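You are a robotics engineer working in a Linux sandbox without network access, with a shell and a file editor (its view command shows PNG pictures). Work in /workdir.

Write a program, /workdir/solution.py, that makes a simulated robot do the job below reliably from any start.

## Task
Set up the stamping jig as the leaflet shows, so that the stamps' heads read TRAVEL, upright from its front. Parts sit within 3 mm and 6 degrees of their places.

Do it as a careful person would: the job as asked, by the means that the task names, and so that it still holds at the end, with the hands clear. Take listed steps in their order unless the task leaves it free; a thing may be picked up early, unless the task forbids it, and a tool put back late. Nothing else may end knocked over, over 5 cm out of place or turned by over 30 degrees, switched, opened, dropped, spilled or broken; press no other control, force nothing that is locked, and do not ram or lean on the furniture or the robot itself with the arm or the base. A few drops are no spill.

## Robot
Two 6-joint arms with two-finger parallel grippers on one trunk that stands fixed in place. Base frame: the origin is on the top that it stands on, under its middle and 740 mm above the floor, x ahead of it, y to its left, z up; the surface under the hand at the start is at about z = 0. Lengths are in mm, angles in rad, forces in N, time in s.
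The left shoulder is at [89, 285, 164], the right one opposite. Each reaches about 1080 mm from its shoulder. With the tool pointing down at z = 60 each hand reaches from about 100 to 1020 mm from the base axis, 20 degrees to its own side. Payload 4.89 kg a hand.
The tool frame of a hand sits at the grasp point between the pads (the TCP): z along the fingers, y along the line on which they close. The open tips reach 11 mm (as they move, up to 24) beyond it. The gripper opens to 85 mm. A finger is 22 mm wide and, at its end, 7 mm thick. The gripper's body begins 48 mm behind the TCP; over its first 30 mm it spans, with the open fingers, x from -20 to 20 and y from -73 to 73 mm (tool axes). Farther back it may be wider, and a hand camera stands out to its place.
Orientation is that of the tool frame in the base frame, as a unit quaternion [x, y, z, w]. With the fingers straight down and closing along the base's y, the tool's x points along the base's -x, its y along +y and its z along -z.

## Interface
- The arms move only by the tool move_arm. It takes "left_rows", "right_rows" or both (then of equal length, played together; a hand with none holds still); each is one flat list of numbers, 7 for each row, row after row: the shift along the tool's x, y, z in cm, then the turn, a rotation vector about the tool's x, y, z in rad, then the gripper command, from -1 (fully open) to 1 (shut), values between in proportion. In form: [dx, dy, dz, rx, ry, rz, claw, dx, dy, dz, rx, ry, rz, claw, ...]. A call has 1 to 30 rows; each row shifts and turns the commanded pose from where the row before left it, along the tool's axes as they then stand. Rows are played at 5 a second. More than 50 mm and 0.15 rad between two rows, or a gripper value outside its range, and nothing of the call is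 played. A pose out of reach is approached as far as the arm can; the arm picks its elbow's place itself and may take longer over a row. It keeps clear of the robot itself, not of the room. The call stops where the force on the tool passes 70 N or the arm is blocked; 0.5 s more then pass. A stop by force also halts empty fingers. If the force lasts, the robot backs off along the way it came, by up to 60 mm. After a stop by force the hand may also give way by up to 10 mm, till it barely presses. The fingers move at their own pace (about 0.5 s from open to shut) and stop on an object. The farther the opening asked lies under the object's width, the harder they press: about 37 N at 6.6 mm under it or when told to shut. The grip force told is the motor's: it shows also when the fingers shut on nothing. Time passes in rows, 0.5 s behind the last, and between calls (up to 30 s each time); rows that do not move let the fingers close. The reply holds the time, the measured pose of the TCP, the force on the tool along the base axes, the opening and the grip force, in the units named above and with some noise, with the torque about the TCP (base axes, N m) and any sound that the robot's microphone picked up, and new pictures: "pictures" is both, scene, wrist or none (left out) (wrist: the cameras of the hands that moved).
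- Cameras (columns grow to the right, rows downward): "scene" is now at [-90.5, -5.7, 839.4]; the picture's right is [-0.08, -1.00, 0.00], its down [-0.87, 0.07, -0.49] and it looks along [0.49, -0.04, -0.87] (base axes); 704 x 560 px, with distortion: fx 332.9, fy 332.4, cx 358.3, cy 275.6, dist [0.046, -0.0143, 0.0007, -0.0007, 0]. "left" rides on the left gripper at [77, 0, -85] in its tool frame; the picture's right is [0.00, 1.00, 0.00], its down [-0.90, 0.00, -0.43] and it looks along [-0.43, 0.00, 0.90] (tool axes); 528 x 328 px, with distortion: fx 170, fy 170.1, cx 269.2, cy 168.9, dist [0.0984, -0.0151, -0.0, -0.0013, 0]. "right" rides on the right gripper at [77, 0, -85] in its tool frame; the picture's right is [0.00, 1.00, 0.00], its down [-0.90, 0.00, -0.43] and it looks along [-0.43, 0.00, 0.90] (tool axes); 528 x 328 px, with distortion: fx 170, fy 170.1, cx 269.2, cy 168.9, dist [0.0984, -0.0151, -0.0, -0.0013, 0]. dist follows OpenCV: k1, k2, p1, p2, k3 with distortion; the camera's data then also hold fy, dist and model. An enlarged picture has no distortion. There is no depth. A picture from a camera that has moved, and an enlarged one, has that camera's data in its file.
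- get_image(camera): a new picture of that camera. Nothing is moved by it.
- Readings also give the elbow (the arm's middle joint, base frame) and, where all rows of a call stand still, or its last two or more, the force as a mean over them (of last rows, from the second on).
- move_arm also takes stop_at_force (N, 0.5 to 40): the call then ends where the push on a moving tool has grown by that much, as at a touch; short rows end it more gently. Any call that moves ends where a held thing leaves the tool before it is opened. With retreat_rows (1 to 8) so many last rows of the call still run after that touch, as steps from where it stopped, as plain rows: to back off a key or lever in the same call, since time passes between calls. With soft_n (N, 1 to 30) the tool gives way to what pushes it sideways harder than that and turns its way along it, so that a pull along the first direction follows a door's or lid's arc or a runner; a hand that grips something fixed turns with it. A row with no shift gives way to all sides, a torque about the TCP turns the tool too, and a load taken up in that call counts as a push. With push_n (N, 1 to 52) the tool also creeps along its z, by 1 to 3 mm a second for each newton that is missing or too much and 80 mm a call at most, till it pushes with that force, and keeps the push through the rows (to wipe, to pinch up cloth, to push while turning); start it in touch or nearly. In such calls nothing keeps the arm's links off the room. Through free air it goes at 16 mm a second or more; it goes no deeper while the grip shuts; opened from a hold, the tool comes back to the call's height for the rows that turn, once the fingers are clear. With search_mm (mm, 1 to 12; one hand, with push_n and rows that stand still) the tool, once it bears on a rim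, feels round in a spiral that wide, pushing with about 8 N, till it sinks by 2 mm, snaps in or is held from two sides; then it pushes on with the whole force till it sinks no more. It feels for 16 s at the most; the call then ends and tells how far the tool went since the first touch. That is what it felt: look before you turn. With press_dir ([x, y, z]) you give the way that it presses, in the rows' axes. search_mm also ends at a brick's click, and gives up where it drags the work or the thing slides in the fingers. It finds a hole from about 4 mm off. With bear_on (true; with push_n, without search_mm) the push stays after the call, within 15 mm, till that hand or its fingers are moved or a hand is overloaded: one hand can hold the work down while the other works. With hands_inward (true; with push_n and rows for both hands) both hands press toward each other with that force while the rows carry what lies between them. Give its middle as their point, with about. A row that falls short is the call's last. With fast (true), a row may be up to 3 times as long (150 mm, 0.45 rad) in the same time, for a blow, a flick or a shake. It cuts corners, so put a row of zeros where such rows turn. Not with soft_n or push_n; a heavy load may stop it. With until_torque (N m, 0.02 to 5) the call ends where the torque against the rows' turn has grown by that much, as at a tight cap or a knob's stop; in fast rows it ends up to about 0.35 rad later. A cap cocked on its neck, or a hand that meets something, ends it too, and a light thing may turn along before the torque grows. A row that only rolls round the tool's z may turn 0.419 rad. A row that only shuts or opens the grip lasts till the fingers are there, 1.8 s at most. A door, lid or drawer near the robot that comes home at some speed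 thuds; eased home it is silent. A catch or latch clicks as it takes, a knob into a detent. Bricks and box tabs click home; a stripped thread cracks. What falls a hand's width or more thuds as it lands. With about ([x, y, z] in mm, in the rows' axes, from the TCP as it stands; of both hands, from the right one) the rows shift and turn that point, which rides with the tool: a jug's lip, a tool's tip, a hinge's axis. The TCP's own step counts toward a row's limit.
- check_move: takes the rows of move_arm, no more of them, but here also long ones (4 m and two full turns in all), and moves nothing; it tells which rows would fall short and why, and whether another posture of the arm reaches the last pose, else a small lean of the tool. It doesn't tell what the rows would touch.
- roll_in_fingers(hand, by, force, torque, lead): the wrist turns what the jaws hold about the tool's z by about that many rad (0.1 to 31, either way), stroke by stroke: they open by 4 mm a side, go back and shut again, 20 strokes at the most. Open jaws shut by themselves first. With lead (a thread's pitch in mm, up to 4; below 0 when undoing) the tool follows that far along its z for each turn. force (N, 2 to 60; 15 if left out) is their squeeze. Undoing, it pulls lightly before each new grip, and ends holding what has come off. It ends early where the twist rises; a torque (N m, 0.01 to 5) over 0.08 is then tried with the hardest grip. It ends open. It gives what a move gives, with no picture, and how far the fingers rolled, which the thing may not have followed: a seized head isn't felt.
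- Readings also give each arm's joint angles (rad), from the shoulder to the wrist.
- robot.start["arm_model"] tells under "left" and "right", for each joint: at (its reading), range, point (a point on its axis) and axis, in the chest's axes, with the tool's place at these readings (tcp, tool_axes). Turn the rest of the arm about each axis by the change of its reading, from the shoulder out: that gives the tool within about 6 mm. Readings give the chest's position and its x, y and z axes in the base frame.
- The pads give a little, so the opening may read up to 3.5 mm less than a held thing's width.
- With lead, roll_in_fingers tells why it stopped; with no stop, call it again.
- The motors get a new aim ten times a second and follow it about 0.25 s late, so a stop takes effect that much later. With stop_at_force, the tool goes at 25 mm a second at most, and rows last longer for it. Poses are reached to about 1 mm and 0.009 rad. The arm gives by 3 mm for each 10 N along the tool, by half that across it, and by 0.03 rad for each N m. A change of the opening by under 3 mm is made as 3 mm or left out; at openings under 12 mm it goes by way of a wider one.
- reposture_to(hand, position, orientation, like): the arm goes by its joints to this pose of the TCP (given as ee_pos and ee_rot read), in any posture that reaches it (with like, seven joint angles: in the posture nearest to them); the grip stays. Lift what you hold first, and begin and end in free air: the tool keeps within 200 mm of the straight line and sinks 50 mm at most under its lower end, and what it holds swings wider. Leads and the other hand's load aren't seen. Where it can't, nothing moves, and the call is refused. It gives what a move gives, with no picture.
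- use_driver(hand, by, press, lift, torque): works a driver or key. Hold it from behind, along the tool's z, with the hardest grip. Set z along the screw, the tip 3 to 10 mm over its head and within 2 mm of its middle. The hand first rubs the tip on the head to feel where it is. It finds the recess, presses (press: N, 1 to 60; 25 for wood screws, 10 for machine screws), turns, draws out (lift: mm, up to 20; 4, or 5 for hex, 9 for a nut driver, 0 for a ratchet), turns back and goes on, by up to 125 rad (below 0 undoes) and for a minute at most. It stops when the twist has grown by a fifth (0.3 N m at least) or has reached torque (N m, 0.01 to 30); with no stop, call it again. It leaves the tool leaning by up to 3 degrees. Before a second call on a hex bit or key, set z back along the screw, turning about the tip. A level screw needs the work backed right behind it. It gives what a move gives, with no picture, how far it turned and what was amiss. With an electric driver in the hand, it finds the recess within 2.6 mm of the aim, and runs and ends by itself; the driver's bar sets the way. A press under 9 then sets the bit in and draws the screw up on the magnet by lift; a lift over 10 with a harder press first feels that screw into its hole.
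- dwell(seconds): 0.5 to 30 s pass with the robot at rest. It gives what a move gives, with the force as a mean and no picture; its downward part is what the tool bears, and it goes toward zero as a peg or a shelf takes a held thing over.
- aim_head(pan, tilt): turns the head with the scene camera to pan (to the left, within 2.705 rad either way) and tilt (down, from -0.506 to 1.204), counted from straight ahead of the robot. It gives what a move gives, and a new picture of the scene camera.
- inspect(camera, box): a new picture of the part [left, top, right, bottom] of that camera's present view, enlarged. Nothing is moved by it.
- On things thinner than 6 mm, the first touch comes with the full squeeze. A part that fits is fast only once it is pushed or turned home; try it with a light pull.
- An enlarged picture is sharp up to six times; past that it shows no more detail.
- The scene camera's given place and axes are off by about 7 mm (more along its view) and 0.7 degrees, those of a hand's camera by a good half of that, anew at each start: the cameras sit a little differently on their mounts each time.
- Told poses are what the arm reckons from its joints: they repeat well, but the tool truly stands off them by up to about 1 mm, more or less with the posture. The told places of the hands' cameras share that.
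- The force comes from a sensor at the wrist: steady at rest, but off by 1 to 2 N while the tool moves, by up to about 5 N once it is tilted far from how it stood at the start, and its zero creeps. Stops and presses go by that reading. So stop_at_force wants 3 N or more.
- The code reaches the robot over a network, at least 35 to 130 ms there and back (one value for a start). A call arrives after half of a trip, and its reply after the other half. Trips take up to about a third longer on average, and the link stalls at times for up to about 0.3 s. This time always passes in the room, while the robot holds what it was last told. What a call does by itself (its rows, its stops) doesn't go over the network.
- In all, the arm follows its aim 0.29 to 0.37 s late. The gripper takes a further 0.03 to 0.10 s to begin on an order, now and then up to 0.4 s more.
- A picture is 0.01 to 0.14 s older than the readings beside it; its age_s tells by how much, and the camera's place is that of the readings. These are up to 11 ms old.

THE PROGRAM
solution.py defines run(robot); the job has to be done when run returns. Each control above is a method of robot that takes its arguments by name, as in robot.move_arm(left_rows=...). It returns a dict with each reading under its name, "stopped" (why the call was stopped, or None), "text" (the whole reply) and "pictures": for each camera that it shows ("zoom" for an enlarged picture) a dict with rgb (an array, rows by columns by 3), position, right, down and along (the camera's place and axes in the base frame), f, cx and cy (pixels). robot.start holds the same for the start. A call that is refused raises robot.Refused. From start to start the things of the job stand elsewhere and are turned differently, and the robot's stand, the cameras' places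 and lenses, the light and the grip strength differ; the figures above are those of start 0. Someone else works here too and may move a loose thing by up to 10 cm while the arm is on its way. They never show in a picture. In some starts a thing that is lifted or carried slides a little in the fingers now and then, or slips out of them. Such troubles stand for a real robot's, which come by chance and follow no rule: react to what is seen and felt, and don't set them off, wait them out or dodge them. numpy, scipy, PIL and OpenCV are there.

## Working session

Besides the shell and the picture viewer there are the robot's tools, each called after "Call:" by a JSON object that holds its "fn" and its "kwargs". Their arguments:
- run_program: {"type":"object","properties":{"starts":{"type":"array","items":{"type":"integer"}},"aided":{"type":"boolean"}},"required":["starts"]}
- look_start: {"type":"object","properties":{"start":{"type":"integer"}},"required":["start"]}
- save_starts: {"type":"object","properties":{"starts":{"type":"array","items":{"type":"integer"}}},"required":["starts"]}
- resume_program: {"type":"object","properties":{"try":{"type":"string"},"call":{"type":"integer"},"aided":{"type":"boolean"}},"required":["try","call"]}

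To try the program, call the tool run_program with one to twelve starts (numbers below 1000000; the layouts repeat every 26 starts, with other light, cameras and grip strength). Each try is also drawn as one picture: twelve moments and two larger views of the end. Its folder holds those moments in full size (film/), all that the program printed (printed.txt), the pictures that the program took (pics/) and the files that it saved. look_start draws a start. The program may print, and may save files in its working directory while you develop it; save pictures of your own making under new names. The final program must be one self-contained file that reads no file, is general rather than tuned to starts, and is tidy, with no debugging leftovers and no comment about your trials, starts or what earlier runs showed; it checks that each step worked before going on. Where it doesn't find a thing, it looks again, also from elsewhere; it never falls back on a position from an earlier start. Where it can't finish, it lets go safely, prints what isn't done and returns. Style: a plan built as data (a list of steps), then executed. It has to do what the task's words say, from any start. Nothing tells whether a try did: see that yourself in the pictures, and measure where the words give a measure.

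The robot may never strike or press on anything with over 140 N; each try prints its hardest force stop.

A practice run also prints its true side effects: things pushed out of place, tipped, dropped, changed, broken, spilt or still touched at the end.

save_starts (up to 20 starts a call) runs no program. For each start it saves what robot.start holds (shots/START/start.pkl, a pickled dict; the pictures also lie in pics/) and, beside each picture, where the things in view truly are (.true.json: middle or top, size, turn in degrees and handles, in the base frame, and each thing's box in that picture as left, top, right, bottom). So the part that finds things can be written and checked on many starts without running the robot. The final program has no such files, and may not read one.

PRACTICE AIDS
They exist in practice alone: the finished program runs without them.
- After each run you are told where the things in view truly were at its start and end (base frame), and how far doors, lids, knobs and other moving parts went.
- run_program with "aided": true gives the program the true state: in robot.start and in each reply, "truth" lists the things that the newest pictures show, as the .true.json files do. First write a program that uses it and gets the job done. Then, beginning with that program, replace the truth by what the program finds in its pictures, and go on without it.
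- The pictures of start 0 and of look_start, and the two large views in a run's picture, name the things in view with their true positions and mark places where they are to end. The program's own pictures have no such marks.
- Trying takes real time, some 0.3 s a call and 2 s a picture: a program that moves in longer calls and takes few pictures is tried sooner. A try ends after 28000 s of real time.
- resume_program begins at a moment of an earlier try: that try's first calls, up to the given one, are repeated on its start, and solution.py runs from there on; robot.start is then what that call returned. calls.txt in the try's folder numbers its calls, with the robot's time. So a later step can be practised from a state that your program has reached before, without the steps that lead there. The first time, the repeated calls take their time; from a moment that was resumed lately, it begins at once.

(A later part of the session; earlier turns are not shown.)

Call:
{"fn": "resume_program", "kwargs": {"try": "063_start98", "call": 392, "aided": true}}

```text
start 98: the program ran to its end; ended at 493 s after 11 calls; force stops 0; side effects: none; picture: runs/066_start98/film.png
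truly, at the start (base frame, mm): stamping jig middle [291.0, 60.0, 31.0], turned 142.0 degrees; long brass tag middle [284.0, -199.0, 20.0], turned -84.0 degrees; stamp guide middle [358.0, -192.0, 20.0], turned -84.0 degrees; letter e stamp middle [280.0, 307.0, 39.0], turned -90.0 degrees; letter a stamp middle [280.0, 231.0, 39.0], turned 0.0 degrees; letter l stamp middle [340.0, 307.0, 39.0], turned -90.0 degrees; letter r stamp middle [340.0, 269.0, 39.0], turned -180.0 degrees; letter v stamp middle [340.0, 231.0, 39.0], turned -90.0 degrees; letter t stamp middle [340.0, 193.0, 39.0], turned -90.0 degrees; stamping jig leaflet middle [541.0, 85.0, 133.0], turned -83.0 degrees; jig parts board middle [322.0, -196.0, 10.0], turned -84.0 degrees; letter f stamp middle [280.0, 193.0, 39.0], turned -90.0 degrees; letter k stamp middle [280.0, 269.0, 39.0], turned -90.0 degrees; duster middle [268.0, 549.0, 23.0], its own corners [[304.0, 573.0, 1.0], [247.0, 632.0, 1.0], [290.0, 638.0, 28.0], [219.0, 469.0, 1.0]], 18% lying open; stamp rack middle [310.0, 250.0, 14.0], turned -90.0 degrees; copper wire spool middle [625.0, 625.0, 24.0], turned 90.0 degrees
truly, at the end (base frame, mm): stamping jig middle [291.0, 60.0, 31.0], turned 142.0 degrees; long brass tag middle [291.0, 60.0, 26.0], turned -38.0 degrees; stamp guide middle [290.0, 60.0, 44.0], turned -38.0 degrees; letter e stamp middle [270.0, 76.0, 62.0], turned 142.0 degrees; letter a stamp middle [297.0, 54.0, 62.0], turned 142.0 degrees; letter l stamp middle [257.0, 86.0, 62.0], turned 142.0 degrees; letter r stamp middle [311.0, 44.0, 62.0], turned 142.0 degrees; letter v stamp middle [284.0, 65.0, 62.0], turned 142.0 degrees; letter t stamp middle [324.0, 34.0, 62.0], turned 142.0 degrees; letter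 k stamp middle [278.0, 270.0, 39.0], turned -90.0 degrees; stamp rack middle [308.0, 251.0, 14.0], turned -90.0 degrees; letter f stamp middle [278.0, 194.0, 39.0], turned -90.0 degrees; stamping jig leaflet middle [541.0, 85.0, 133.0], turned -83.0 degrees; duster middle [268.0, 549.0, 23.0], its own corners [[304.0, 573.0, 1.0], [247.0, 632.0, 1.0], [290.0, 638.0, 28.0], [219.0, 469.0, 1.0]], 18% lying open
letter f stamp {'centre': [278.0, 194.0, 39.0], 'yaw': -90.0, 'tilt': 0, 'foot_top_z': [4.0, 74.0]}
letter k stamp {'centre': [278.0, 270.0, 39.0], 'yaw': -90.0, 'tilt': 0, 'foot_top_z': [4.0, 74.0]}
stamp rack {'centre': [308.0, 251.0, 14.0], 'yaw': -90.0, 'tilt': 0, 'foot_top_z': [0.0, 28.0]}
```

```bash
cd /workdir && cp final_A.py solution.py && md5sum solution.py runs/056_start76/solution.py runs/063_start99/solution.py
```

```text
30ed5ae7ddc1fb08b1991e9fd3a9966b  solution.py
30ed5ae7ddc1fb08b1991e9fd3a9966b  runs/056_start76/solution.py
30ed5ae7ddc1fb08b1991e9fd3a9966b  runs/063_start99/solution.py
```

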